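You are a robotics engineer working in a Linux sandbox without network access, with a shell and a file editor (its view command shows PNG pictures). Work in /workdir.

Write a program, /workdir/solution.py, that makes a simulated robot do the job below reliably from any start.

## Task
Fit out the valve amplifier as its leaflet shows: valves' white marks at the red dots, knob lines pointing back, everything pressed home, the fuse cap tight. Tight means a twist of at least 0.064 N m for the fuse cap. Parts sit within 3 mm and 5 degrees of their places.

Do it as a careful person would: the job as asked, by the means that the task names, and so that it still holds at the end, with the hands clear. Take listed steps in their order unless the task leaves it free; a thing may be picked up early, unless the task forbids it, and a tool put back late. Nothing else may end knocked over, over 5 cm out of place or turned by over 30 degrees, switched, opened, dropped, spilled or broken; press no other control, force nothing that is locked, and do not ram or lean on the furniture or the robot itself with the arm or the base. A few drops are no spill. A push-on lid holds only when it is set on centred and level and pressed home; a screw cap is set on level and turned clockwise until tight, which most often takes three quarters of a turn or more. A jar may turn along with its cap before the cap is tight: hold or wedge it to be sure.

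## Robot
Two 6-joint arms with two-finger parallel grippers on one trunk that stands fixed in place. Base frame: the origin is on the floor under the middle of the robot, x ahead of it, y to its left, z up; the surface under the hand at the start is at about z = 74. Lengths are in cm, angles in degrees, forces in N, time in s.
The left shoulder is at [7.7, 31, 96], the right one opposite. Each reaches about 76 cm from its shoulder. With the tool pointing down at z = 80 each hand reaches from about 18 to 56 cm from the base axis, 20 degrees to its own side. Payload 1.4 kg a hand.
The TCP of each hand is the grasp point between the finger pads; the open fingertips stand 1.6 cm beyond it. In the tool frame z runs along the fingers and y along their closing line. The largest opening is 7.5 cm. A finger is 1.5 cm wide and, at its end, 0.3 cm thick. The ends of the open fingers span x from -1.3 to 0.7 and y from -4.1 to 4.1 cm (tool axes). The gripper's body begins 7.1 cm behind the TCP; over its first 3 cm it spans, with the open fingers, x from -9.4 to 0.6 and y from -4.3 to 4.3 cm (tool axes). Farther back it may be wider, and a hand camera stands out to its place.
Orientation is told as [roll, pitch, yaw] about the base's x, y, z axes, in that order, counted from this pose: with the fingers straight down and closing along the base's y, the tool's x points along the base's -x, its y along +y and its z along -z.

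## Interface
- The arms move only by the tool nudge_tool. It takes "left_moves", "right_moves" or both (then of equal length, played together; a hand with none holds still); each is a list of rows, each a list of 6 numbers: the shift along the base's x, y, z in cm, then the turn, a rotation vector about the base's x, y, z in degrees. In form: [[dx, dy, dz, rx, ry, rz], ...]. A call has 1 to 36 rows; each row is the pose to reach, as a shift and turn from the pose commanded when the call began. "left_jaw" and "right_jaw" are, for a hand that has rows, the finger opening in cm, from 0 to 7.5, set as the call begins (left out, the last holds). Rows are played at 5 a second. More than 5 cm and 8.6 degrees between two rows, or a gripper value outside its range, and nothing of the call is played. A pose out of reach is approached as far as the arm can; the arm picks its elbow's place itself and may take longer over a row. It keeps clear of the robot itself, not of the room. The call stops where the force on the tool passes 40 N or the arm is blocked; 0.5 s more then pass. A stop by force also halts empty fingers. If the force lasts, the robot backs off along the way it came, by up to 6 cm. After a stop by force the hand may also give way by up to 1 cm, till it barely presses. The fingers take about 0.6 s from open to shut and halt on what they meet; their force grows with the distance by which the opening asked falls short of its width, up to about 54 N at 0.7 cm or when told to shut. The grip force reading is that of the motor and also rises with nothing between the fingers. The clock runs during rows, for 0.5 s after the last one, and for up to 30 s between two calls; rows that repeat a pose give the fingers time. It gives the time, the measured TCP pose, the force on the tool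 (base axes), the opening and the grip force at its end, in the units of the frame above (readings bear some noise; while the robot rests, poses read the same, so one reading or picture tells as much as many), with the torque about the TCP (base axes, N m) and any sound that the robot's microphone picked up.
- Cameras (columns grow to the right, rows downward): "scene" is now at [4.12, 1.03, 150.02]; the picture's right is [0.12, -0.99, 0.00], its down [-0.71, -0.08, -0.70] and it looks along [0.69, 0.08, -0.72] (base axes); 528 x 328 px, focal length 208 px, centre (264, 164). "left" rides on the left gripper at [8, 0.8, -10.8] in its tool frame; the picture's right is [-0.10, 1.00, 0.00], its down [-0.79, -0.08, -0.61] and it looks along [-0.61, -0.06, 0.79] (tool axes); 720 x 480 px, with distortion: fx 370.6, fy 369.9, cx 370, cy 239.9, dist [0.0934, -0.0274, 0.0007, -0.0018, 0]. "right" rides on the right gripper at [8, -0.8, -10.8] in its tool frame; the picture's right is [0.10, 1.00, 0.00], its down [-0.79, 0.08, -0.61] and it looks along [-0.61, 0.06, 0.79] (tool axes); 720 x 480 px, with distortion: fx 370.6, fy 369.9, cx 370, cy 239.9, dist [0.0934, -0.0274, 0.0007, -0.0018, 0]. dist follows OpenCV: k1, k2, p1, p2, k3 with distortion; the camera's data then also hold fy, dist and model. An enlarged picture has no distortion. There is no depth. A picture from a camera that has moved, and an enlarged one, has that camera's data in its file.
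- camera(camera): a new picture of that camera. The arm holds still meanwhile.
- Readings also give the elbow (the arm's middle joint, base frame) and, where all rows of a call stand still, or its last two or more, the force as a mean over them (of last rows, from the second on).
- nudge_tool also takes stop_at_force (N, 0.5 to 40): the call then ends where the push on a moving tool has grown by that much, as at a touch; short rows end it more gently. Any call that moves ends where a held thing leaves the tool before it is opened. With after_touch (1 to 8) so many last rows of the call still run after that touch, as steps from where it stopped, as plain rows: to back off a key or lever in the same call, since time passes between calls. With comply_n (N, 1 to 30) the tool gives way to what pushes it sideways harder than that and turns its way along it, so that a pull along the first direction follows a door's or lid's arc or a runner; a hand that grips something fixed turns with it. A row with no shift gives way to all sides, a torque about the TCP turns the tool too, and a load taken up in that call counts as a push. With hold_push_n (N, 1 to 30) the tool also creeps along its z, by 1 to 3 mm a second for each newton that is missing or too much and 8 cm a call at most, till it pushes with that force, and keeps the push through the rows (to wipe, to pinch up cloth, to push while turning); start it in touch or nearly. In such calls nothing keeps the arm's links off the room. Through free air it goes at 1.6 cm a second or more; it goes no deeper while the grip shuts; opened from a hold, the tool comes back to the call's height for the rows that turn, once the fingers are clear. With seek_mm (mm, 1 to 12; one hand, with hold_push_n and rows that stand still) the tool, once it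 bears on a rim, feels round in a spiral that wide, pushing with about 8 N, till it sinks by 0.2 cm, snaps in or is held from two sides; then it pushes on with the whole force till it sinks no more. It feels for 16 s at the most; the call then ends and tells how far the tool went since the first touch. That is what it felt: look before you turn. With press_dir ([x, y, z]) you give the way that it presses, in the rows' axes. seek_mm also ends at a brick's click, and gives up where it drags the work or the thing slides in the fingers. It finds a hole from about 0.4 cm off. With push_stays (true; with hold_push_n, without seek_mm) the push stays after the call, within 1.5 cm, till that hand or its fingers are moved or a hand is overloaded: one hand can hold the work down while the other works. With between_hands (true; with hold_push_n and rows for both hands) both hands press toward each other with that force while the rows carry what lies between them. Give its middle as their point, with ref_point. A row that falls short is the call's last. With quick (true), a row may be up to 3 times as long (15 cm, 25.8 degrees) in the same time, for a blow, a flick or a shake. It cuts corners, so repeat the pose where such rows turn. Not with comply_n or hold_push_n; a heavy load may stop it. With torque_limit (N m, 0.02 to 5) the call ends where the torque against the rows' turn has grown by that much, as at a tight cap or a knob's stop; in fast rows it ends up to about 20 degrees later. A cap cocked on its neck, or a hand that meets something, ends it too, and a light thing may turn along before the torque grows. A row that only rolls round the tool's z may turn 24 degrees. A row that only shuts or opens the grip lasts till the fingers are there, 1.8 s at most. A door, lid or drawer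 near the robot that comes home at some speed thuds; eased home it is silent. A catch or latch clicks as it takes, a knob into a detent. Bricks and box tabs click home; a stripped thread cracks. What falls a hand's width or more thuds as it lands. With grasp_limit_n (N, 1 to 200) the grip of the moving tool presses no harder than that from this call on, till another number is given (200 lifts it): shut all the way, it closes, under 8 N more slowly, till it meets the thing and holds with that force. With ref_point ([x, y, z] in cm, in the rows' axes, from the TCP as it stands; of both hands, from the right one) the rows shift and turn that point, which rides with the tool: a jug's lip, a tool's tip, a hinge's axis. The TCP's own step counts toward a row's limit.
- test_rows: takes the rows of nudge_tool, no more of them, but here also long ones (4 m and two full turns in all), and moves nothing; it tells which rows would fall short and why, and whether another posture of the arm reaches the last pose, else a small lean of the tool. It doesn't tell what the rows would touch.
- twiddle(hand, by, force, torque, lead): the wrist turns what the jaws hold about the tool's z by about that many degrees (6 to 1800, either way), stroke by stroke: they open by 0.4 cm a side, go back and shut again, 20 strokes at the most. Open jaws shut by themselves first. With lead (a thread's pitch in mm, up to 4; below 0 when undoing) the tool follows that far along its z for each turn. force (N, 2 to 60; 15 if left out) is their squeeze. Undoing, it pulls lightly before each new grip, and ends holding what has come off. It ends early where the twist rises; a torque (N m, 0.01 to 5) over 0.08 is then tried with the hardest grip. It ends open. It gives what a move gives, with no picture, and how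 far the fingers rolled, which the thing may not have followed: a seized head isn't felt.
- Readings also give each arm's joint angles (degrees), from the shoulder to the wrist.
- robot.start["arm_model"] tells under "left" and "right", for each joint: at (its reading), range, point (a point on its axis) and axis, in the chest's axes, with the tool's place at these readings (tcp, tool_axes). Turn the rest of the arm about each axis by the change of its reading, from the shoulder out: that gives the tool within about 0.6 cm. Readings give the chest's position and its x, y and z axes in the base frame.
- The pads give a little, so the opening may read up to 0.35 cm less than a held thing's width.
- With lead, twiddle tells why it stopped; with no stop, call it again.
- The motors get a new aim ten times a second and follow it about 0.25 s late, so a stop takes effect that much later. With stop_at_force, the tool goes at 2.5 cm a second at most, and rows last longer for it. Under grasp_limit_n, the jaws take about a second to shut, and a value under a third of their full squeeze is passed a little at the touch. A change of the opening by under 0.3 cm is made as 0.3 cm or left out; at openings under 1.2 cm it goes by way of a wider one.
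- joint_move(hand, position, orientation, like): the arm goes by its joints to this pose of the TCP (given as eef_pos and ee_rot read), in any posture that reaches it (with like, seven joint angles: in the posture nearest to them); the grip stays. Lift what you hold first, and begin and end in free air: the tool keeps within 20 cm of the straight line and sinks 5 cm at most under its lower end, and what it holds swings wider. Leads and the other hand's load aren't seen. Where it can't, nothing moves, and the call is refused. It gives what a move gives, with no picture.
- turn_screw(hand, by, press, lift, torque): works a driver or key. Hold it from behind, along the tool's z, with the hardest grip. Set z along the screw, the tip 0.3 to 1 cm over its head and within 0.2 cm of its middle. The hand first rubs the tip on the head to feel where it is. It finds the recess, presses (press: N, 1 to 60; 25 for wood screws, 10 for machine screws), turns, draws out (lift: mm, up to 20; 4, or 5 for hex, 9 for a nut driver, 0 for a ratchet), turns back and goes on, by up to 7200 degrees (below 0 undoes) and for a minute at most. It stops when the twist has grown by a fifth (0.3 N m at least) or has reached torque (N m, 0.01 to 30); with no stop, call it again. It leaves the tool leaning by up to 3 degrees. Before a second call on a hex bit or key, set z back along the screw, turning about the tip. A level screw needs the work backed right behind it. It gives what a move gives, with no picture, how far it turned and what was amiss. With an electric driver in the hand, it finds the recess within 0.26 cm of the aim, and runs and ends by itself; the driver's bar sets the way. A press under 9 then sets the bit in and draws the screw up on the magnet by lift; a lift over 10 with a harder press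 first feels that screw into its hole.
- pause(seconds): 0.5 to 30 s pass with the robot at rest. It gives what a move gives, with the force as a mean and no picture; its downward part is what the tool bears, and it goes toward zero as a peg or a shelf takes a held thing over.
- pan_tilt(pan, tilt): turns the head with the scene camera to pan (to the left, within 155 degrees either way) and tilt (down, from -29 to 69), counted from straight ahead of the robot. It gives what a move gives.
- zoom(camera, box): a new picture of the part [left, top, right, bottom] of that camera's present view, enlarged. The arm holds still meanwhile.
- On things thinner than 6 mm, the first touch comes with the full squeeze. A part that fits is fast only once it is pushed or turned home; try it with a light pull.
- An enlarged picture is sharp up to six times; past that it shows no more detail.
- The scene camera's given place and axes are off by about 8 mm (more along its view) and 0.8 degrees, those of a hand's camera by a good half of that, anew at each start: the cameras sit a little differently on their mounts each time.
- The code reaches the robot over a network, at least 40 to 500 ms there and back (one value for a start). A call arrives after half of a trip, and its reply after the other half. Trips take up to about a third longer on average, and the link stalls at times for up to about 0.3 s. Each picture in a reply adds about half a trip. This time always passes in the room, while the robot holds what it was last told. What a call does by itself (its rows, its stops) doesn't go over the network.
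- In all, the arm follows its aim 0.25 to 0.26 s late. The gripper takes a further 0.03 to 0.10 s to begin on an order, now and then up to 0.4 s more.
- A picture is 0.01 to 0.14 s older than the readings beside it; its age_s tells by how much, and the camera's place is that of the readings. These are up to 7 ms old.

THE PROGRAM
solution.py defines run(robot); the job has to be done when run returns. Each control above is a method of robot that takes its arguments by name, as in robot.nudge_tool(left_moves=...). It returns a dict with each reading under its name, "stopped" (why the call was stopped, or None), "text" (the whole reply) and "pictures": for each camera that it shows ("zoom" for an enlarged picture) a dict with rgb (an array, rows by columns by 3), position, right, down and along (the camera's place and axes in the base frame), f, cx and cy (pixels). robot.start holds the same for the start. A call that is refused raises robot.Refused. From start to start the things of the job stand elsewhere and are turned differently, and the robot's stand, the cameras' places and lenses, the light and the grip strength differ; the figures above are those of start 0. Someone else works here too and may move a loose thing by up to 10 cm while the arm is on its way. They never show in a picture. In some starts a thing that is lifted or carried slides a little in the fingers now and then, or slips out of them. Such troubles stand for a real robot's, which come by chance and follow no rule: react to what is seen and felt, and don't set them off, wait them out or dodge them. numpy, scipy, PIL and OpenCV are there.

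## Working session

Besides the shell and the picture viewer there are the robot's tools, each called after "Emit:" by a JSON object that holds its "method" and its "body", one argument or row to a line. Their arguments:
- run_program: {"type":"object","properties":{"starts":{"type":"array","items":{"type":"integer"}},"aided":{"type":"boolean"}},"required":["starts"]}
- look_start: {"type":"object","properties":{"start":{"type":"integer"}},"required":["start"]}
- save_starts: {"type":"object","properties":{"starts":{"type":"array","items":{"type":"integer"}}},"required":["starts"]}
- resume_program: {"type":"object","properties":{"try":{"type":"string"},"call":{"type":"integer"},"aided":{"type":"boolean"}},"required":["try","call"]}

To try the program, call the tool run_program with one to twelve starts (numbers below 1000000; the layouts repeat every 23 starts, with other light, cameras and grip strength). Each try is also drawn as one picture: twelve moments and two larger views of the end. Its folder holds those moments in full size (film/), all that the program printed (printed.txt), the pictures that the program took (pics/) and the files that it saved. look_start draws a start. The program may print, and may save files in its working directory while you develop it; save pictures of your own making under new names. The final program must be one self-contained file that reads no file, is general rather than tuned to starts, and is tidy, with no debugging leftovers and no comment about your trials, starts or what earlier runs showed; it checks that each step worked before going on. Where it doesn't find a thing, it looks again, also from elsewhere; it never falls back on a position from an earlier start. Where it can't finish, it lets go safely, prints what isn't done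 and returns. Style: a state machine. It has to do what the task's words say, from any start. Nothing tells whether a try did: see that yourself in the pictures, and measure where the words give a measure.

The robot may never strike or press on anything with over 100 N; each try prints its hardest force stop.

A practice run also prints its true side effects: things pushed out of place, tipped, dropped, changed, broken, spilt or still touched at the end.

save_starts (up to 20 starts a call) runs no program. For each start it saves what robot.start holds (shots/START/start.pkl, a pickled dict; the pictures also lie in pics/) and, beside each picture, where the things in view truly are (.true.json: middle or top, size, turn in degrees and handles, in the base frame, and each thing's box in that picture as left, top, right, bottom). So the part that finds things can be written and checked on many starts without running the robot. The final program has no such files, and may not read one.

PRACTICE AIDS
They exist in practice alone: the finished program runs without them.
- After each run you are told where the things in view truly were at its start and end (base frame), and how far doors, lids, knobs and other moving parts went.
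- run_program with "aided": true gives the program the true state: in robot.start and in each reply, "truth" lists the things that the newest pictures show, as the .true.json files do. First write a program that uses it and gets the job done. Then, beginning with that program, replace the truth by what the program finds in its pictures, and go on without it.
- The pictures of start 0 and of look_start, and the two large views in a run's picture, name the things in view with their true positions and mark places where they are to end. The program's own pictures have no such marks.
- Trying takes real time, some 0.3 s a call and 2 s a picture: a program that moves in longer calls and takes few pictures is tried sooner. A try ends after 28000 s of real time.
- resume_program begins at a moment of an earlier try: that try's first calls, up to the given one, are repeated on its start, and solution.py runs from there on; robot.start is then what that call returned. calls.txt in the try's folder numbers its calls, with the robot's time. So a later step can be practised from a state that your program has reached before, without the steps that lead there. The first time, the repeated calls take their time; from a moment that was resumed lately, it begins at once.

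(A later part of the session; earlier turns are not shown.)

```bash
cd /workdir && cat src/see.py src/parts.py
```

```text
# ------------------------------------------------------ measuring from near by

GOOD = 0.5    # share of its marks that a model has to meet


def calibrate_mount(arm, view):
    """Find where the hand camera truly sits from the open fingers in its picture."""
    T, marks = inverse(arm.mount), finger_marks(arm.opening)
    depths = [shifted(T, (0, 0, d)) for d in np.arange(-1.6, 1.7, 0.2)]
    starts = search(view, marks, T, disc(1.6, 0.08, arm.mount[:3, 0], arm.mount[:3, 1]), depths, 0.08, 3)
    spread = variances(1, 1, 1, 0.4, 0.4, 0.4)
    best = max((refine(view, lambda _: marks, start, start, spread, (0.2, 0.12, 0.08, 0.05, 0.05)) for start in starts),
               key=lambda fit: fit.support)
    if best.support > 0.75:
        arm.mount = inverse(best.T)
    return best.support > 0.75


def moved_screens(T, screens):
    return [(shape, T @ at, margin) for shape, at, margin in screens]


class Subject:
    """A thing in a camera's view, with all that may hide it. Its poses are given in the camera's frame.

    A round thing may prove to be turned about its axis; that spin is kept apart from the fitted pose."""

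    def __init__(self, thing, expected, viewer, room):
        self.thing, self.expected, self.spin, self.turn_seen = thing, expected, np.eye(4), False
        place = viewer.camera @ expected
        self.fixed = moved_screens(inverse(place), room.screens(thing, place))
        self.hand = viewer.hand(0.07 if thing in room.parts else 0.15)

    def screens(self, T):
        return moved_screens(inverse(self.spin), self.fixed + moved_screens(inverse(T), self.hand))

    def marks(self, T):
        return self.thing.marks(inverse(T @ self.spin)[:3, 3], self.screens(T)).moved(self.spin)

    def fit(self, view, spread):
        """Fit from the expected pose; where that is poor, search as far round it as it is in doubt."""
        expected, doubt = self.expected, math.sqrt(np.linalg.eigvalsh(spread[:3, :3])[-1])
        fits = [refine(view, self.marks, expected, expected, spread, (0.3, 0.2, 0.12, 0.07, 0.05))]
        if fits[0].support < 0.75:
            grain = float(np.clip(doubt / 3, 0.06, 0.2))
            heights = math.sqrt(spread[2, 2]) * (np.linspace(-1.5, 1.5, 5) if doubt > 0.4 else vec(-1.5, 0, 1.5))
            turns = math.sqrt(spread[5, 5]) * np.linspace(-2, 2, 7) if self.thing.angular else (0,)
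            variants = [expected @ pose((0, 0, z), rot_z(turn)) for turn in turns for z in heights]
            reaches = [reach for reach in (0.5, 0.4, 0.3, 0.2, 0.12, 0.07, 0.05) if reach <= 2.5 * grain + 0.06]
            for start in search(view, self.marks(expected), expected, disc(min(3 * doubt + 0.4, 4.5), grain), variants, grain, 3):
                fits.append(refine(view, self.marks, start, expected, spread, reaches))
        return self.spun(view, max(fits, key=lambda fit: fit.merit), spread)

    def spun(self, view, fit, spread):
        """The fit once more, if the thing's stripe lies elsewhere than the fit has it."""
        if self.thing.badge is None or fit.support < GOOD:
            return fit
        turn = self.thing.badge.turn(view, fit.T, [(self.thing.opaque, np.eye(4), -0.04)] + self.screens(fit.T))
        self.turn_seen = turn is not None and self.thing.match(view, fit.T, self.screens(fit.T)) > 0
        if turn is None or abs(turn) < 3:
            return fit
        drift = own_step(fit.T, self.expected)[5]
        self.spin = pose(rotation=rot_z(turn + drift))
        return refine(view, self.marks, fit.T @ pose(rotation=rot_z(-drift)), self.expected, spread, (0.07, 0.05))


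def in_sight(viewer, thing, room):
    """The share of a standing thing's marks that the camera should see from where it is."""
    T = inverse(viewer.camera) @ thing.place
    marks = visible_marks(viewer.lens, T, Subject(thing, T, viewer, room).marks(T))
    return len(marks) / len(thing.marks(inverse(T)[:3, 3], []))


def sight(arm, view, thing, room):
    """Find a standing thing in the hand camera's picture; correct the belief about hand and thing by it."""
    expected, slopes = arm.belief.expect(arm.joints, arm.mount, thing)
    spread = slopes @ arm.belief.covariance @ slopes.T
    if thing is room.amplifier:
        spread += variances(0.02, 0.02, 0.02, 0.05, 0.05, 0.05)
    else:
        ray = np.r_[0.008 * inverse(expected)[:3, 3], 0, 0, 0]
        spread += variances(0.03, 0.03, 0.03, 1.5, 1.5, 1.0) + np.outer(ray, ray)
    subject = Subject(thing, expected, arm, room)
    fit = subject.fit(view, spread)
    if fit.support > GOOD:
        arm.belief.learn(slopes, spread, own_step(fit.T, expected), fit.covariance)
        thing.place, thing.turn_seen = thing.place @ subject.spin, thing.turn_seen or subject.turn_seen
    return fit


def sight_seated(arm, view, part, room):
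    """Find a part on its seat: the fit, and its shift and turn from there."""
    expected = inverse(arm.camera) @ room.seat(part)
    subject = Subject(part, expected, arm, room)
    fit = subject.fit(view, variances(0.05, 0.05, 0.3, 0.5, 0.5, 4.0))
    return fit, own_step(fit.T @ subject.spin, expected)


def spread_in_hand(held, pivot, sigmas):
    """Covariance, in a held part's axes, of shifts and of turns about a pivot given in the tool's axes."""
    R, slopes = held[:3, :3], np.eye(6)
    slopes[:3, 3:] = np.radians(np.cross(np.eye(3), held[:3, 3] - pivot)).T
    slopes = np.vstack([R.T @ slopes[:3], R.T @ slopes[3:]]) * sigmas
    return slopes @ slopes.T


def sight_bent(arm, view, room, force):
    """Find the amplifier while a push bends the arm, which teaches nothing about the arm at rest."""
    expected = inverse(arm.camera) @ room.amplifier.place
    spread = spread_in_hand(arm.mount @ expected, np.zeros(3), (1 + force / 5) * vec(0.12, 0.12, 0.12, 0.4, 0.4, 0.4))
    return Subject(room.amplifier, expected, arm, room).fit(view, spread)


def held_spread(held, part):
    return spread_in_hand(held, vec(*part.pad), vec(0.25, 0.08, 0.25, 1.5, 2.5, 1.5))


def sight_slid(arm, view, part, room):
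    """Look for the held part wherever it may have slid or swung to between the fingers."""
    expected, gripped = inverse(arm.mount) @ arm.held, apply(inverse(arm.held), part.pad)[2]
    subject, across = Subject(part, expected, arm, room), inverse(arm.held)[:3, 1]
    ahead = unit(np.cross(across, UP))
    turns = [pose(rotation=rot(roll * ahead + swing * across)) for roll in range(-12, 13, 2) for swing in range(-24, 25, 6)]

    def fitted(start):
        return refine(view, subject.marks, start, start, held_spread(arm.mount @ start, part), (0.2, 0.12, 0.07, 0.05))

    fits = [fitted(expected)]
    for slide in np.arange(-3.0, 0.7, 0.6):
        if fits[0].support < 0.8 and gripped - slide < part.body.top + 1.2:
            slid, pivot = expected @ pose((0, 0, slide)), pose((0, 0, min(gripped - slide, part.shoulder)))
            variants = [slid @ pivot @ turn @ inverse(pivot) for turn in turns]
            fits += map(fitted, search(view, subject.marks(slid), slid, disc(0.45, 0.1, UP, ahead), variants, 0.1, 2))
    fit = max(fits, key=lambda fit: fit.support * min(1.0, fit.count / 50) + 0.08 * (fit is fits[0]))
    if fit is not fits[0] and fit.support > GOOD:
        arm.held = arm.mount @ fit.T
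    return fit


def sight_held(arm, view, part, room):
    """Measure how the part sits between the fingers."""
    expected, spread = inverse(arm.mount) @ arm.held, held_spread(arm.held, part)
    subject = Subject(part, expected, arm, room)
    fit = subject.fit(view, spread)
    if fit.support > GOOD:
        arm.held = arm.mount @ refine(view, subject.marks, fit.T, expected, spread, (0.04, 0.025, 0.025)).T @ subject.spin
    return fit
RED, GOLD, WOOD, BLUE, DARK, BRIGHT = range(6)


class Badge:
    """A white stripe that shows how a round thing is turned: (x, z) points along it, and half its angle."""

    def __init__(self, points, half):
        self.points, self.half = np.insert(np.array(points, float), 1, 0.0, axis=1), int(half)

    def turn(self, view, T, solids):
        """By how many degrees the thing at T has to be turned for its stripe to match the picture, or None."""
        points = np.array([self.points @ rot_z(angle).T for angle in range(360)])
        pixels = view.project(apply(T, points))
        seen = ~hidden(points.reshape(-1, 3), inverse(T)[:3, 3], solids).reshape(360, -1) & view.contains(pixels)
        colours = np.log(view.sample(pixels) + 8)
        shade = seen * (2 * colours.min(axis=-1) - colours.max(axis=-1))

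        def mean(offset, reach):
            total, count = (np.roll(ndimage.uniform_filter1d(a.sum(axis=1, dtype=float), 2 * reach + 1, mode="wrap"), -offset)
                            for a in (shade, seen))
            return np.where(count > 0.3 * len(self.points), total / np.maximum(count, 0.01), np.nan)

        contrast = np.nan_to_num(mean(0, self.half - 1) - np.maximum(mean(self.half + 5, 3), mean(-self.half - 5, 3)))
        across, along = np.gradient(pixels.mean(axis=1), axis=0), pixels[:, -1] - pixels[:, 0]
        area = np.abs(across[:, 0] * along[:, 1] - across[:, 1] * along[:, 0])
        contrast[area < 0.28 * area.max()] = 0.0
        best = int(contrast.argmax())
        rival = contrast[np.abs(wrap(np.arange(360) - best)) > 2 * self.half].max()
        return float(wrap(best)) if contrast[best] > max(0.35, 1.5 * rival) else None


class Swatch:
    """Points of a thing that have one colour, and points round them that have not."""

    def __init__(self, colour, inside, outside):
        self.colour, self.points = colour, np.r_[inside, outside]
        self.weights = np.r_[np.full(len(inside), 1 / len(inside)), np.full(len(outside), -1 / len(outside))]


def circle(radius, height, count=12):
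    angle = np.linspace(0, 2 * np.pi, count, endpoint=False)
    return np.c_[radius * np.cos(angle), radius * np.sin(angle), np.full(count, height)]


def lattice(xs, ys, height):
    return np.array([(x, y, height) for x in xs for y in ys], float)


class Thing:
    """Something that can be fitted to a picture, by the circles and outlines of its round body."""
    angular = False      # whether its outline changes as it turns
    badge = None         # the stripe that shows the turn of a round thing, where that matters
    turn_seen = False    # whether this stripe has been seen
    rings = ()           # sharp circular edges, as (radius, height)
    flanks = ()          # sharp outlines, as pairs of (radius, height)
    spacing = 0.12       # distance between marks along an edge
    swatches = ()        # its colours, by which it is told from afar
    grain = 0.3          # step of a search for these colours
    yaws = (0,)          # turns that this search tries
    stands = 0.0         # height of its frame over the table where it is laid out
    holder = None        # the block in which it stands, or the amplifier once it is fitted
    place = None         # its pose in the base frame, once it is found
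    former = None        # the point at which it stood before it went missing
    likeness = 0.0       # how well the head last saw its colours at its place

    def details(self, eye):
        return Marks()

    def match(self, view, T, screens):
        """1 if the picture shows that this thing and not one of a like shape is at T, -1 if another, 0 if unsure."""
        return 1

    def marks(self, eye, screens):
        """The marks that can be seen from the eye (own frame) past the screens."""
        marks = self.details(eye)
        for ring in self.rings:
            marks += ring_marks(*ring, self.spacing)
        for flank in self.flanks:
            marks += flank_marks(*flank, eye, self.spacing)
        return marks[~hidden(marks.points, eye, [(self.opaque, np.eye(4), -0.04)] + screens)]


class Amplifier(Thing):
    name, angular, grain, yaws = "amplifier", True, 1.2, range(-90, 91, 10)
    body = Box((-8.7, -13.2, 0), (8.7, 13.2, PLATE))
    swatches = (Swatch(BRIGHT, lattice((-7, -4, -1, 2), range(-10, 11, 4), PLATE),
                       np.r_[lattice((-10.5, 6.5), range(-10, 11, 4), PLATE), lattice((-6, -2, 2), (-14, 14), PLATE)]),
                Swatch(DARK, lattice((-8.5,), range(-10, 11, 2), PLATE / 2), lattice((-6.5, -11.5), range(-10, 11, 4), 2.5)))

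    def marks(self, eye, screens):
        return amplifier_marks(eye, screens)


class Block(Thing):
    """A wooden block in which parts stand."""
    angular = True

    def __init__(self, name, depth, width, height, holes):
        self.name, self.holes = name, holes
        self.clear()
        self.body = self.opaque = Box((-depth / 2, -width / 2, 0), (depth / 2, width / 2, height))
        self.grain, self.yaws = depth / 16 + 0.1, range(-45, 45, 10) if depth == width else range(-90, 90, 15)
        shares = np.linspace(-0.5, 0.5, 5)
        rim = np.r_[lattice(shares, (-0.5, 0.5), 0), lattice((-0.5, 0.5), shares[1:-1], 0)]
        self.swatches = (Swatch(WOOD, rim * (depth - 1.4, width - 1.4, 0) + UP * height,
                                rim * (depth + 3, width + 3, 0) + UP * height / 2),)

    def clear(self):
        """Forget what stands in which hole."""
        self.unknown = list(self.holes)          # holes whose parts have not shown their stripes yet
        self.evidence = collections.Counter()    # how much speaks for each pair of part and hole
        self.stand_ins = []                      # solids for those of these holes that may hold an unknown part

    def details(self, eye):
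        (x, y, z), marks = self.body.high, Marks()
        corners = [(x, y), (-x, y), (-x, -y), (x, -y)]
        for first, second in zip(corners, corners[1:] + corners[:1]):
            for start, end in (((*first, 0), (*second, 0)), ((*first, z), (*second, z)), ((*first, 0), (*first, z))):
                marks += line_marks(start, end, x / 10)
        return marks


class Part(Thing):
    """A loose part. Its frame lies in the middle of its underside, x toward the amplifier's back when fitted."""
    hangs = 0.0          # how far it reaches below its frame
    draw = 0.0           # how far it sticks in the block that holds it
    pad = (-0.3, 0.0, 0.8)
    squeeze = 40.0
    leeway = 0.08        # how far off it may be aimed at its opening
    probes = (0.5, 1.2)  # how far beyond that opening the hand is sent to try it
    shove = 0.0          # force that it takes to get it into that opening
    fastening = "press"  # the state that makes it fast
    faint = False        # whether it is better found by its block than by itself
    leans = range(10, 56, 5)
    turns = range(-90, 91, 10)

    def __init__(self, name, profile, seat, gates, grip_height):
        self.name, self.seat = name, pose(seat)
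        self.body = self.opaque = Lathe(profile)
        self.gates, self.grip_height = gates, grip_height
        self.width = 2 * float(self.body.radius_at(grip_height))
        self.shoulder = self.body.z[self.body.r >= self.width / 2].max()    # the highest point that is as wide as this
        self.standoff = self.body.top - grip_height + 3.5

    @property
    def guide(self):
        """The thing that the hand steers by on its way to the part."""
        return self.holder if self.faint and self.holder is not None else self

    def hold(self, heading, lean, back=0.0):
        """The tool's pose in the part's frame, drawn back along the fingers by so much."""
        R = hand_rotation(heading, lean)
        return pose(vec(0, 0, self.grip_height) - R @ (self.pad + back * UP), R)

    def skin(self):
        """Points round the part, with room below it for a slide in the fingers."""
        return np.concatenate([circle(self.body.radius, z, 8) for z in np.linspace(-self.hangs - 1.0, self.body.top, 5)])


class Valve(Part):
    stands, hangs, draw, pad = 2.0, 1.4, 1.4, (0.0, 0.0, 0.0)
    turns, probes, shove = range(-50, 51, 10), (0.5,), 14.0
    badge = Badge([(-1.48, z) for z in np.linspace(0.4, 1.7, 6)], 8.2)

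    def __init__(self, name, colour, height, collar, disc, bulbous):
        self.glass, self.collar, self.colour = [(1.4, 2.3), (1.4, height - 1.35)], collar, colour
        if bulbous:
            self.glass = [(1.35, 2.3), (1.74, 0.425 * height), (1.9, 0.617 * height), (1.36, 0.797 * height),
                          (1.36, height - 1.22)]
        profile = [(1.46, 0), (1.46, collar), *self.glass, (1.1, height - 0.45), (0.5, height)]
        super().__init__(name, profile, (0, SOCKET_Y[name], SOCKET_TOP), (1.45,), 0.59 * height if bulbous else 5.0)
        self.opaque = Lathe([(1.46, 0), (1.46, collar), (0.5, collar), (0.5, 3.0), (0.85, 3.0), (0.85, disc),
                             (1.15, disc), (1.15, height - 0.75), (0.5, height - 0.15)])
        self.rings = ((1.46, 0.0), (1.46, collar), (1.362, collar), (1.16, disc))
        self.flanks = (((1.46, 0.05), (1.46, 2.05)), *zip(self.glass, self.glass[1:]))

    def match(self, view, T, screens):
        """Valves are told apart by the colour of their collars."""
        eye, points = inverse(T)[:3, 3], np.concatenate([circle(1.46, z, 36) for z in (0.6, 1.0, 1.4)])
        points = points[(unit(eye - points) * unit(points * (1, 1, 0))).sum(axis=1) > 0.2]
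        pixels = view.project(apply(T, points[~hidden(points, eye, screens)]))
        pixels = pixels[view.contains(pixels)]
        if len(pixels) < 18:
            return 0
        red, green, blue = np.log(np.median(view.sample(pixels), axis=0) + 6)
        shown = {RED: red > green + 0.65, BLUE: blue > green + 0.15, DARK: blue < green < red < green + 0.5}
        return 1 if shown[self.colour] else -int(any(shown.values()))

    def details(self, eye):
        marks = dome_marks(*self.glass[-1], self.body.top, eye)
        for side in (-1, 1):
            marks += line_marks((-1.474, side * 0.21, 0.25), (-1.474, side * 0.21, 1.85), 0.08)
            pin = vec(-0.6, side * 0.595, 0)
            marks += flank_marks((0.184, -1.27), (0.184, 0), eye - pin, 0.1).moved(pose(pin))
        for z in (0.18, self.collar - 0.18):
            marks += line_marks((-1.474, -0.15, z), (-1.474, 0.15, z), 0.08)
        return marks


class Shield(Part):
    pad, spacing = (0.0, 0.0, 0.0), 0.2
    rings = ((2.05, 0.0), (2.0, 9.6), (0.78, 9.6))
    flanks = (((2.05, 0.1), (2.05, 9.4)),)
    swatches = (Swatch(DARK, circle(0.3, 9.6, 4), circle(1.4, 9.6)),)

    def __init__(self):
        super().__init__("shield", [(2.05, 0), (2.05, 9.6)], (0, SOCKET_Y["driver"], PLATE), (9.1, 1.7), 7.6)


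class Fuse(Part):
    stands, draw, squeeze, spacing, fastening, faint = 0.4, 1.2, 25.0, 0.05, "lower", True
    rings = ((0.3175, 0.055), (0.263, 0.61), (0.3175, 2.645), (0.263, 3.2))
    flanks = (((0.3175, 0.08), (0.3175, 0.52)), ((0.292, 0.7), (0.292, 2.5)), ((0.3175, 2.68), (0.3175, 3.12)))

    def __init__(self):
        super().__init__("fuse", [(0.3175, 0), (0.3175, 3.2)], (FRONT_ROW, HOLDER_Y, PLATE), (2.13,), 2.75)
        self.opaque = Lathe([(0.26, 0), (0.3175, 0.055), (0.3175, 0.55), (0.26, 0.61), (0, 0.61), (0, 2.59), (0.26, 2.59),
                             (0.3175, 2.645), (0.3175, 3.145), (0.26, 3.2)])


class Cap(Part):
    fastening, leans = "set_on", (35, 40)
    rings = ((0.98, 0.0), (0.91, 2.2))
    flanks = (((0.99, 0.05), (0.99, 2.05)),)
    swatches = (Swatch(DARK, circle(0.65, 1.1, 8), circle(2.4, 1.1)),)

    def __init__(self):
        super().__init__("fuse cap", [(1.0, 0), (1.0, 2.2)], (FRONT_ROW, HOLDER_Y, PLATE + 1.3), (0.83,), 1.55)


class Knob(Part):
    spacing, squeeze = 0.07, 50.0

    def __init__(self, name, radius, colour):
        skirt, self.face = 1.1 * radius, 0.9 * radius
        profile = [(skirt, 0), (skirt, 0.2), (radius, 0.35), (radius, 1.76), (self.face, 1.9)]
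        super().__init__(name, profile, (FRONT_ROW, DIALS[name][0], PLATE + 0.3), (1.3,), 1.4)
        self.swatches = (Swatch(colour, circle(0.65 * radius, 1.0, 8), circle(radius + 1.4, 1.0)),)
        self.badge = Badge([(x * self.face, 1.92) for x in np.linspace(0.45, 0.9, 6)], 7.0 / self.face)
        self.rings, self.flanks = ((skirt, 0.0), (self.face, 1.9)), (((radius - 0.02, 0.5), (radius - 0.02, 1.7)),)

    def details(self, eye):
        sides = (line_marks((0.2, y, 1.926), (self.face - 0.05, y, 1.926), 0.05) for y in (-0.085, 0.085))
        return sum(sides, Marks())


def parts_in_order():
    return [Valve("rectifier", RED, 8.7, 2.087, 7.15, True), Valve("output R", DARK, 9.3, 2.11, 7.5, True),
            Valve("output L", DARK, 9.3, 2.11, 7.5, True), Valve("driver", BLUE, 7.4, 2.16, 6.61, False),
            Shield(), Fuse(), Cap(), Knob("small knob", 1.05, RED), Knob("large knob", 1.45, GOLD)]


ROBOT_PLATE = Box((-8.2, -43.2, 79.8), (16.2, 43.2, 86.2))    # the robot's own base, on which the arms stand
WALLS = (Box((-90, -70, -10), (40, -59, 80)), Box((25, -70, 0), (40, 70, 30)))    # side wall and leaflets, from the amplifier
SHOULDER = Lathe([(4.3, -10.0), (4.3, -5.0), (6.2, -3.0), (6.2, 7.0)])    # an arm's first two joints, round its foot
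```

```bash
cd /workdir && cat src/arm.py src/model.py src/main.py mk.sh b.sh
```

```text
# -------------------------------------------------------------------- arms

class Trouble(Exception):
    """A step did not go as it should."""


class Stopped(Trouble):
    """A move was cut short."""


class Belief:
    """Kalman filter of how far the hand truly is from where the motors put it."""
    OFFSET, SAG, FOOT, TWIST = slice(0, 6), slice(6, 10), slice(10, 13), slice(13, 16)
    PLAY, TARGET = slice(16, 22), slice(22, 26)
    SPREAD = vec(1.3, 1.0, 1.2, 2.0, 2.0, 2.0, 0.6, 0.6, 0.6, 0.6, 1.2, 1.2, 0.2, 0.5, 0.5, 0.5,
                 0.2, 0.25, 0.3, 0.5, 0.5, 0.5, 0.0, 0.0, 0.0, 0.0)
    LEVERS = vec(45.0, 25.0, 8.0, 8.0)

    def __init__(self, kinematics):
        self.kinematics = kinematics
        self.state = np.zeros(len(self.SPREAD))
        self.covariance = np.diag(self.SPREAD ** 2)
        self.joints, self.target = np.zeros(6), None

    def aim_at(self, thing):
        """From now on the place of this thing is estimated along with the hand's."""
        self.target = thing
        self.covariance[self.TARGET] = self.covariance[:, self.TARGET] = 0.0
        self.covariance[self.TARGET, self.TARGET] = np.diag(vec(0.5, 0.5, 0.05, 8.0) ** 2)

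    def place(self, thing, state):
        if thing is not self.target:
            return thing.place
        x, y, z, turn = state[self.TARGET]
        return stepped(thing.place, vec(x, y, z, 0, 0, turn))

    def kept(self, q):
        """How much of the play seen at the last look still holds at these joint angles."""
        return 0.97 * math.exp(-np.linalg.norm(q - self.joints) / 40.0)

    def tool(self, q, state=None):
        if state is None:
            state = self.state.copy()
            state[self.PLAY] *= self.kept(q)
        points, axes, T = self.kinematics.frames(q)
        lever = np.cross(axes, apply(T, (-4.4, 0, -12)) - points)[1:5, 2] / self.LEVERS
        true = q + state[self.OFFSET] + state[self.PLAY] + np.r_[0, state[self.SAG] * lever, 0]
        return shifted(self.kinematics.frames(true)[2], state[self.FOOT]) @ pose(rotation=rot(state[self.TWIST]))

    def joints_for(self, goal):
        """Motor angles that bring the true hand to the goal, or None."""
        aim = goal
        for _ in range(4):
            q = self.kinematics.solve(aim)
            if q is None:
                return None
            aim = stepped(aim, difference(goal, self.tool(q)))
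        return self.kinematics.solve(aim)

    def slopes(self, q, point):
        """Shift of a tool point and turn of the true hand for a degree at each joint."""
        at = pose(point)
        return np.array([difference(self.tool(q + 0.01 * e) @ at, self.tool(q) @ at) / 0.01 for e in np.eye(6)]).T

    def expect(self, q, mount, thing):
        """Pose of a thing in the hand camera's frame, and its slopes against the state."""
        keep = np.ones(len(self.state))
        keep[self.PLAY] = self.kept(q)
        self.state, self.joints = self.state * keep, q
        self.covariance = self.covariance * np.outer(keep, keep) + np.diag((1 - keep ** 2) * self.SPREAD ** 2)

        def seen(state):
            return inverse(self.tool(q, state) @ mount) @ self.place(thing, state)

        T = seen(self.state)
        return T, np.array([own_step(seen(self.state + 0.01 * e), T) / 0.01 for e in np.eye(len(self.state))]).T

    def learn(self, slopes, spread, step, remaining):
        gain = self.covariance @ slopes.T @ np.linalg.inv(spread)
        self.state = self.state + gain @ step
        self.covariance = self.covariance - gain @ (spread - remaining) @ gain.T
        if self.target is not None:
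            self.target.place = self.place(self.target, self.state)
        self.state[self.TARGET] = 0.0


class Viewer:
    """One of the cameras; camera is where it is believed to be."""
    doubt = 0.4    # cm by which its height over the table may be off

    def __init__(self, link, name):
        self.link, self.name = link, name
        self.lens = View(link.robot.start["pictures"][name])

    def hand(self, margin):
        """What rides in front of the lens, as screens in the camera's frame."""
        return []

    def picture(self):
        return View(self.link.robot.camera(camera=self.name)["pictures"][self.name])

    def close_up(self, points, border):
        """An enlarged picture round points of the base frame."""
        points, size = apply(inverse(self.camera), points), self.lens.size
        pixels = self.lens.project(points)
        half = np.ptp(pixels, axis=0) / 2 + border * self.lens.focal / max(points[:, 2].mean(), 1.0)
        half = size * np.clip((half / size).max(), 1 / 12, 0.48)
        middle = np.clip((pixels.min(axis=0) + pixels.max(axis=0)) / 2, half, size - half)
        box = np.r_[middle - half, middle + half].tolist()
        return View(self.link.robot.zoom(camera=self.name, box=box)["pictures"]["zoom"])


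class Head(Viewer):
    def __init__(self, link):
        super().__init__(link, "scene")
        self.error, self.doubt = np.eye(4), 1.0

    @property
    def camera(self):
        return self.lens.pose @ self.error

    def face(self, point):
        way = point - self.camera[:3, 3]
        self.link.call("pan_tilt", pan=bearing(way), tilt=min(math.degrees(math.asin(-unit(way)[2])), 68.0))
        self.lens = self.picture()


class Arm(Viewer):
    """One arm: its commanded pose, its readings and moves that allow for the joints' friction."""
    FRICTION = vec(0.2, 0.8, 0.25, 0.25, 0.3, 0.25)
    FINEST = vec(0.04, 0.08, 0.12, 0.06, 0.06, 0.12)
    STIFFNESS = vec(80.0, 80.0, 80.0, 10.0, 10.0, 10.0)

    def __init__(self, link, side):
        super().__init__(link, side)
        self.side = side
        self.kinematics = Kinematics(link.robot.start["arm_model"][side], vec(0, 0, link.reading["chest position"][2]))
        self.belief = Belief(self.kinematics)
        self.command = self.read
        self.mount = inverse(self.read) @ self.lens.pose
        self.held = None

    @property
    def read(self):
        turn = Rotation.from_euler("xyz", self.link.reading[self.side + "_ee_rot"], degrees=True)
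        return pose(self.link.reading[self.side + "_eef_pos"], turn.as_matrix() @ TOOL_DOWN)

    @property
    def joints(self):
        q = self.kinematics.solve(self.read)
        return q if q is not None else np.delete(vec(*self.link.reading[self.side + "_joint angles"]), 2)

    @property
    def tool(self):
        return self.belief.tool(self.joints)

    @property
    def camera(self):
        return self.tool @ self.mount

    def hand(self, margin):
        return [(Gripper(self.opening), inverse(self.mount), margin)]

    @property
    def opening(self):
        return self.link.reading[self.side + "_opening"]

    @property
    def force(self):
        reading = self.link.reading
        return vec(*(reading.get(self.side + "_mean force") or reading[self.side + "_wrist_force"]))

    def allows(self, q):
        return bool(((q > self.kinematics.limits[:, 0] + 1) & (q < self.kinematics.limits[:, 1] - 1)).all())

    def posture(self, goal):
        q = self.belief.joints_for(goal)
        if q is None:
            raise Trouble("a pose is out of reach")
        return q

    def play(self, poses, jaw=None, **options):
        """Command these poses, one to a row."""
        for first in range(0, len(poses), 36):
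            part = poses[first:first + 36]
            arguments = {self.side + "_moves": [difference(T, self.command).tolist() for T in part]}
            if jaw is not None:
                arguments[self.side + "_jaw"] = float(jaw)
            reply = self.link.call("nudge_tool", **arguments, **options)
            self.command = part[-1]
            if reply["stopped"] or "out of reach" in reply["text"]:
                self.anchor()
            if reply["stopped"]:
                raise Stopped(f"the {self.side} arm {reply['stopped']}")

    def anchor(self):
        """Command the pose that the arm has now. Rows count from the command, which a stop leaves unknown."""
        reading, self.command = self.link.reading, self.read
        with contextlib.suppress(self.link.robot.Refused):
            self.link.call("joint_move", hand=self.side, position=reading[self.side + "_eef_pos"],
                           orientation=reading[self.side + "_ee_rot"], like=reading[self.side + "_joint angles"])

    def glide(self, path, pace=1.0, rest=0, **options):
        """Command the joints through a list of postures, in rows that are short enough."""
        poses, last = [], self.command
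        q = self.kinematics.solve(last)
        q = self.joints if q is None else q
        for goal in path:
            for share in np.linspace(0, 1, 2 + int(4 * np.abs(goal - q).max()))[1:]:
                T = self.kinematics.frames(q + share * (goal - q))[2]
                step = difference(T, last)
                if np.linalg.norm(step[:3]) > 3.0 * pace or np.linalg.norm(step[3:]) > 6.0 * pace:
                    poses.append(T)
                    last = T
            q = goal
        poses += [self.kinematics.frames(q)[2]] * (1 + rest)
        self.play(poses, **options)

    @property
    def trail(self):
        """How far each joint's command is ahead of the joint."""
        ordered = self.kinematics.solve(self.command)
        return np.zeros(6) if ordered is None else ordered - self.joints

    def follow(self, path, push=0.0, point=(0, 0, 0), rest=0, **options):
        """Move the true hand through the poses, each joint led by what its friction takes; push presses it down."""
        q, lead, poses = self.joints, np.clip(self.trail, -2 * self.FRICTION, 2 * self.FRICTION), []
        for goal in path:
            ahead = self.posture(goal)
            lead = np.clip(lead + 6 * (ahead - q), -self.FRICTION, self.FRICTION)
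            q = ahead
            poses.append(self.kinematics.frames(q + lead + self.wind_up(q, push, point))[2])
        self.play(poses + poses[-1:] * rest, **options)

    def line(self, goal, step=1.0, **options):
        start, way = self.tool, difference(goal, self.tool)
        count = max(1, math.ceil(max(np.linalg.norm(way[:3]) / step, np.linalg.norm(way[3:]) / (3 * step))))
        self.follow([stepped(start, way * k / count) for k in range(1, count + 1)], **options)

    def settle(self, goal, point, within, tries=5, upward=UP):
        """Bring a point of the tool to where the goal has it. A miss along upward counts for little.

        The large joints stick and slip, so the last millimetres are left to the wrist."""
        weights = np.diag(vec(1, 1, 0.2, 0.04, 0.04, 0.04))
        weights[:2, 2] = -upward[:2]
        for _ in range(tries):
            q, trail = self.joints, self.trail
            off = weights @ np.r_[apply(goal, point) - apply(self.tool, point), difference(goal, self.tool)[3:]]
            if np.linalg.norm(off) < within:
                return
            slopes = weights @ self.belief.slopes(q, point)
            for joints in ([3, 4, 5], [1, 3, 4, 5], [0, 1, 3, 4, 5], range(6)):
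                gap = np.zeros(6)
                gap[joints] = np.linalg.lstsq(slopes[:, joints], off, rcond=0.002)[0]
                if np.linalg.norm(off - slopes @ gap) < 0.8 * within:
                    break
            moves, way = np.abs(gap) > self.FINEST, np.sign(gap)
            if not moves.any():
                return
            ahead = way * np.clip(way * trail + 0.3 * self.FRICTION, 0.6 * self.FRICTION, 2.0)
            self.glide([q + np.where(moves, gap + ahead, 0.8 * trail)])

    def arc(self, point):
        """How a point of the tool moves for each cm that the shoulder alone lifts it."""
        slope = self.belief.slopes(self.joints, point)[:3, 1]
        return slope / slope[2]

    def sink(self, point, depth):
        """Lower a point of the tool by the shoulder alone; the other joints stick, so it cannot stray."""
        q, trail = self.joints, self.trail
        last = math.copysign(self.FRICTION[1], depth) - depth / self.belief.slopes(q, point)[2, 1]
        leads = np.linspace(trail[1], last, 4 + int(4 * abs(depth)))[1:]
        self.play([self.kinematics.frames(q + np.r_[0.8 * trail[0], lead, 0.8 * trail[2:]])[2] for lead in leads])

    def wind_up(self, q, force, point):
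        """How far the joints' commands must lead them for a point of the tool to press down with this force."""
        return np.degrees(-force * np.degrees(self.belief.slopes(q, point)[2]) / 100 / self.STIFFNESS) if force else 0.0

    def bear(self, force, point, attitude, rock=0.0):
        """Press a point of the tool down, the hand turned as in the pose attitude, and rock the hand about that point.

        The robot ends a very firm push as a stop, which takes the push off again."""
        pivot = apply(self.tool, point)

        def pressing(lean):
            R = rot(lean) @ attitude[:3, :3]
            q = self.posture(pose(pivot - R @ point, R))
            return q + self.wind_up(q, force, point)

        with contextlib.suppress(Stopped):
            self.glide([pressing(np.zeros(3))], pace=1.25, rest=1)
            if rock:
                self.play([self.kinematics.frames(pressing(lean))[2] for lean in circle(rock, 0.0, 12)] * 2)

    def feel_for_hole(self):
        """Press lightly down and round, until what the hand holds sinks in."""
        with contextlib.suppress(Stopped):
            self.play([self.command] * 2, hold_push_n=6, seek_mm=5, press_dir=[0, 0, -1])
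            self.anchor()

    def relax(self):
        """Take the push off whatever the hand touches."""
        for _ in range(2):
            self.glide([self.joints], pace=0.5, rest=1)

    def grip(self, opening, rows=4, **options):
        self.play([self.command] * rows, jaw=opening, **options)


class Link:
    """The robot with its newest reading."""

    def __init__(self, robot):
        self.robot, self.reading, self.sounds = robot, robot.start, []

    def call(self, name, **arguments):
        self.reading = getattr(self.robot, name)(**arguments)
        self.sounds += [line for line in self.reading["text"].split("\n") if line.startswith("heard")]
        return self.reading

    def snapped(self):
        """Whether a part has been heard to snap home, and not to pop out again."""
        heard = " ".join(self.sounds)
        return heard.rfind("snap") > heard.rfind("pop")
# ------------------------------------------------- the amplifier and its parts
# The amplifier's frame lies on the table under its middle, x toward its back.

TABLE = 74.0
SOCKET_TOP = 6.9
PLATE = SOCKET_TOP - 1.7
SOCKET_Y = {"driver": 8.8, "output L": 2.7, "output R": -3.1, "rectifier": -8.9}
HOLES = np.array([(-0.6, 0.595), (-0.6, -0.595), (0.55, 0.555), (0.55, -0.555), (-1.39, 0.0)])
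FRONT_ROW = -5.84
DIALS = {"small knob": (6.2, 1.448), "large knob": (0.0, 1.9)}
HOLDER_Y = -8.5
SOCKET = Lathe([(1.8, PLATE), (1.8, SOCKET_TOP)])
SHAFT = Lathe([(0.62, PLATE), (0.62, PLATE + 0.25), (0.3, PLATE + 0.25), (0.3, PLATE + 1.49)])
HOLDER = Lathe([(0.937, PLATE), (0.937, PLATE + 1.3), (0.625, PLATE + 1.3), (0.625, PLATE + 2.13)])
TRANSFORMERS = [Box((4.0, 5.5, PLATE), (8.4, 10.9, 10.2)), Box((4.0, -1.1, PLATE), (8.4, 4.3, 10.2)),
                Box((4.0, -11.1, PLATE), (8.4, -3.4, 11.4))]
CHASSIS = [(box, np.eye(4)) for box in (Box((-8.5, -12, 0), (8.5, 12, PLATE)), Box((-8.7, 12, 0), (8.7, 13.2, PLATE + 0.2)),
                                        Box((-8.7, -13.2, 0), (8.7, -12, PLATE + 0.2)))]
FITTINGS = ([(SOCKET, pose((0, y, 0))) for y in SOCKET_Y.values()]
            + [(SHAFT, pose((FRONT_ROW, y, 0))) for y, _ in DIALS.values()]
            + [(HOLDER, pose((FRONT_ROW, HOLDER_Y, 0)))] + [(box, np.eye(4)) for box in TRANSFORMERS])


def amplifier_marks(eye, screens=()):
    """Holes, dots, dial ticks and edges of the amplifier that can be seen from the eye."""
    marks = Marks([(x, y + dy, SOCKET_TOP) for y in SOCKET_Y.values() for x, dy in HOLES], (1, 0, 0), 0.21)
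    for y, radius in DIALS.values():
        angles = np.radians(27.0 * np.arange(-5, 6))
        marks += Marks([(FRONT_ROW + radius * math.cos(a), y + radius * math.sin(a), PLATE) for a in angles],
                       (1, 0, 0), 0.1)
    marks += line_marks((-8.31, -11.5, PLATE - 0.13), (-8.31, 11.5, PLATE - 0.13), 0.7)
    for y in (-11.9, 11.92):
        marks += line_marks((-8, y, PLATE - 0.04), (3.5, y, PLATE - 0.04), 0.7)
    for box in TRANSFORMERS:
        low, high = box.middle[1] - box.half[1] + 0.5, box.middle[1] + box.half[1] - 0.5
        marks += line_marks((4.03, low, PLATE), (4.03, high, PLATE), 0.9)
    for y in SOCKET_Y.values():
        marks += ring_marks(1.77, SOCKET_TOP - 0.03, 0.8).moved(pose((0, y, 0)))
    at = vec(FRONT_ROW, HOLDER_Y, 0)
    corners = list(zip(HOLDER.r, HOLDER.z))
    holder = flank_marks(*corners[:2], eye - at, 0.2) + flank_marks(*corners[2:], eye - at, 0.2)
    for corner in (corners[0], corners[1], corners[3], (0.34, HOLDER.top - 0.02)):
        holder += ring_marks(*corner, 0.25)
    marks += holder.moved(pose(at))
    solids = [(shape, place, -0.06) for shape, place in FITTINGS] + list(screens)
    return marks[~hidden(marks.points, eye, solids)]


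def finger_marks(opening):
    """The outline of the two fingers as their own camera sees it, in the tool frame."""
    outer = [(0.45, 0.27, 1.55), (0.45, 0.74, -1.08), (0.5, 1.24, -2.4), (0.55, 1.77, -3.8)]
    inner = [(0.35, 0.0, 1.6), (-0.75, 0.0, 1.6), (-2.6, 0.06, -0.4), (-4.08, 0.12, -2.4)]
    marks = Marks()
    for side in (-1, 1):
        for corners in (outer, inner):
            corners = [(x, side * (opening / 2 + y), z) for x, y, z in corners]
            for start, end in zip(corners, corners[1:]):
                marks += line_marks(start, end, 0.2)
        marks += Marks([(0.42, side * (opening / 2 + y), 1.6) for y in (0.1, 0.135, 0.17)], (0, 1, 0))
    return marks
def run(robot):
    Job(robot).run()
#!/bin/bash
# concatenate parts into solution.py
cd /workdir
out=""
for f in "$@"; do cat $f; echo; echo; done > solution.py
python3 -m py_compile solution.py
#!/bin/bash
cd /workdir; ./mk.sh src/{kin,vision,model,parts,arm,plan,see,find,job}.py exp/{aid,dbg}.py "$@"
```

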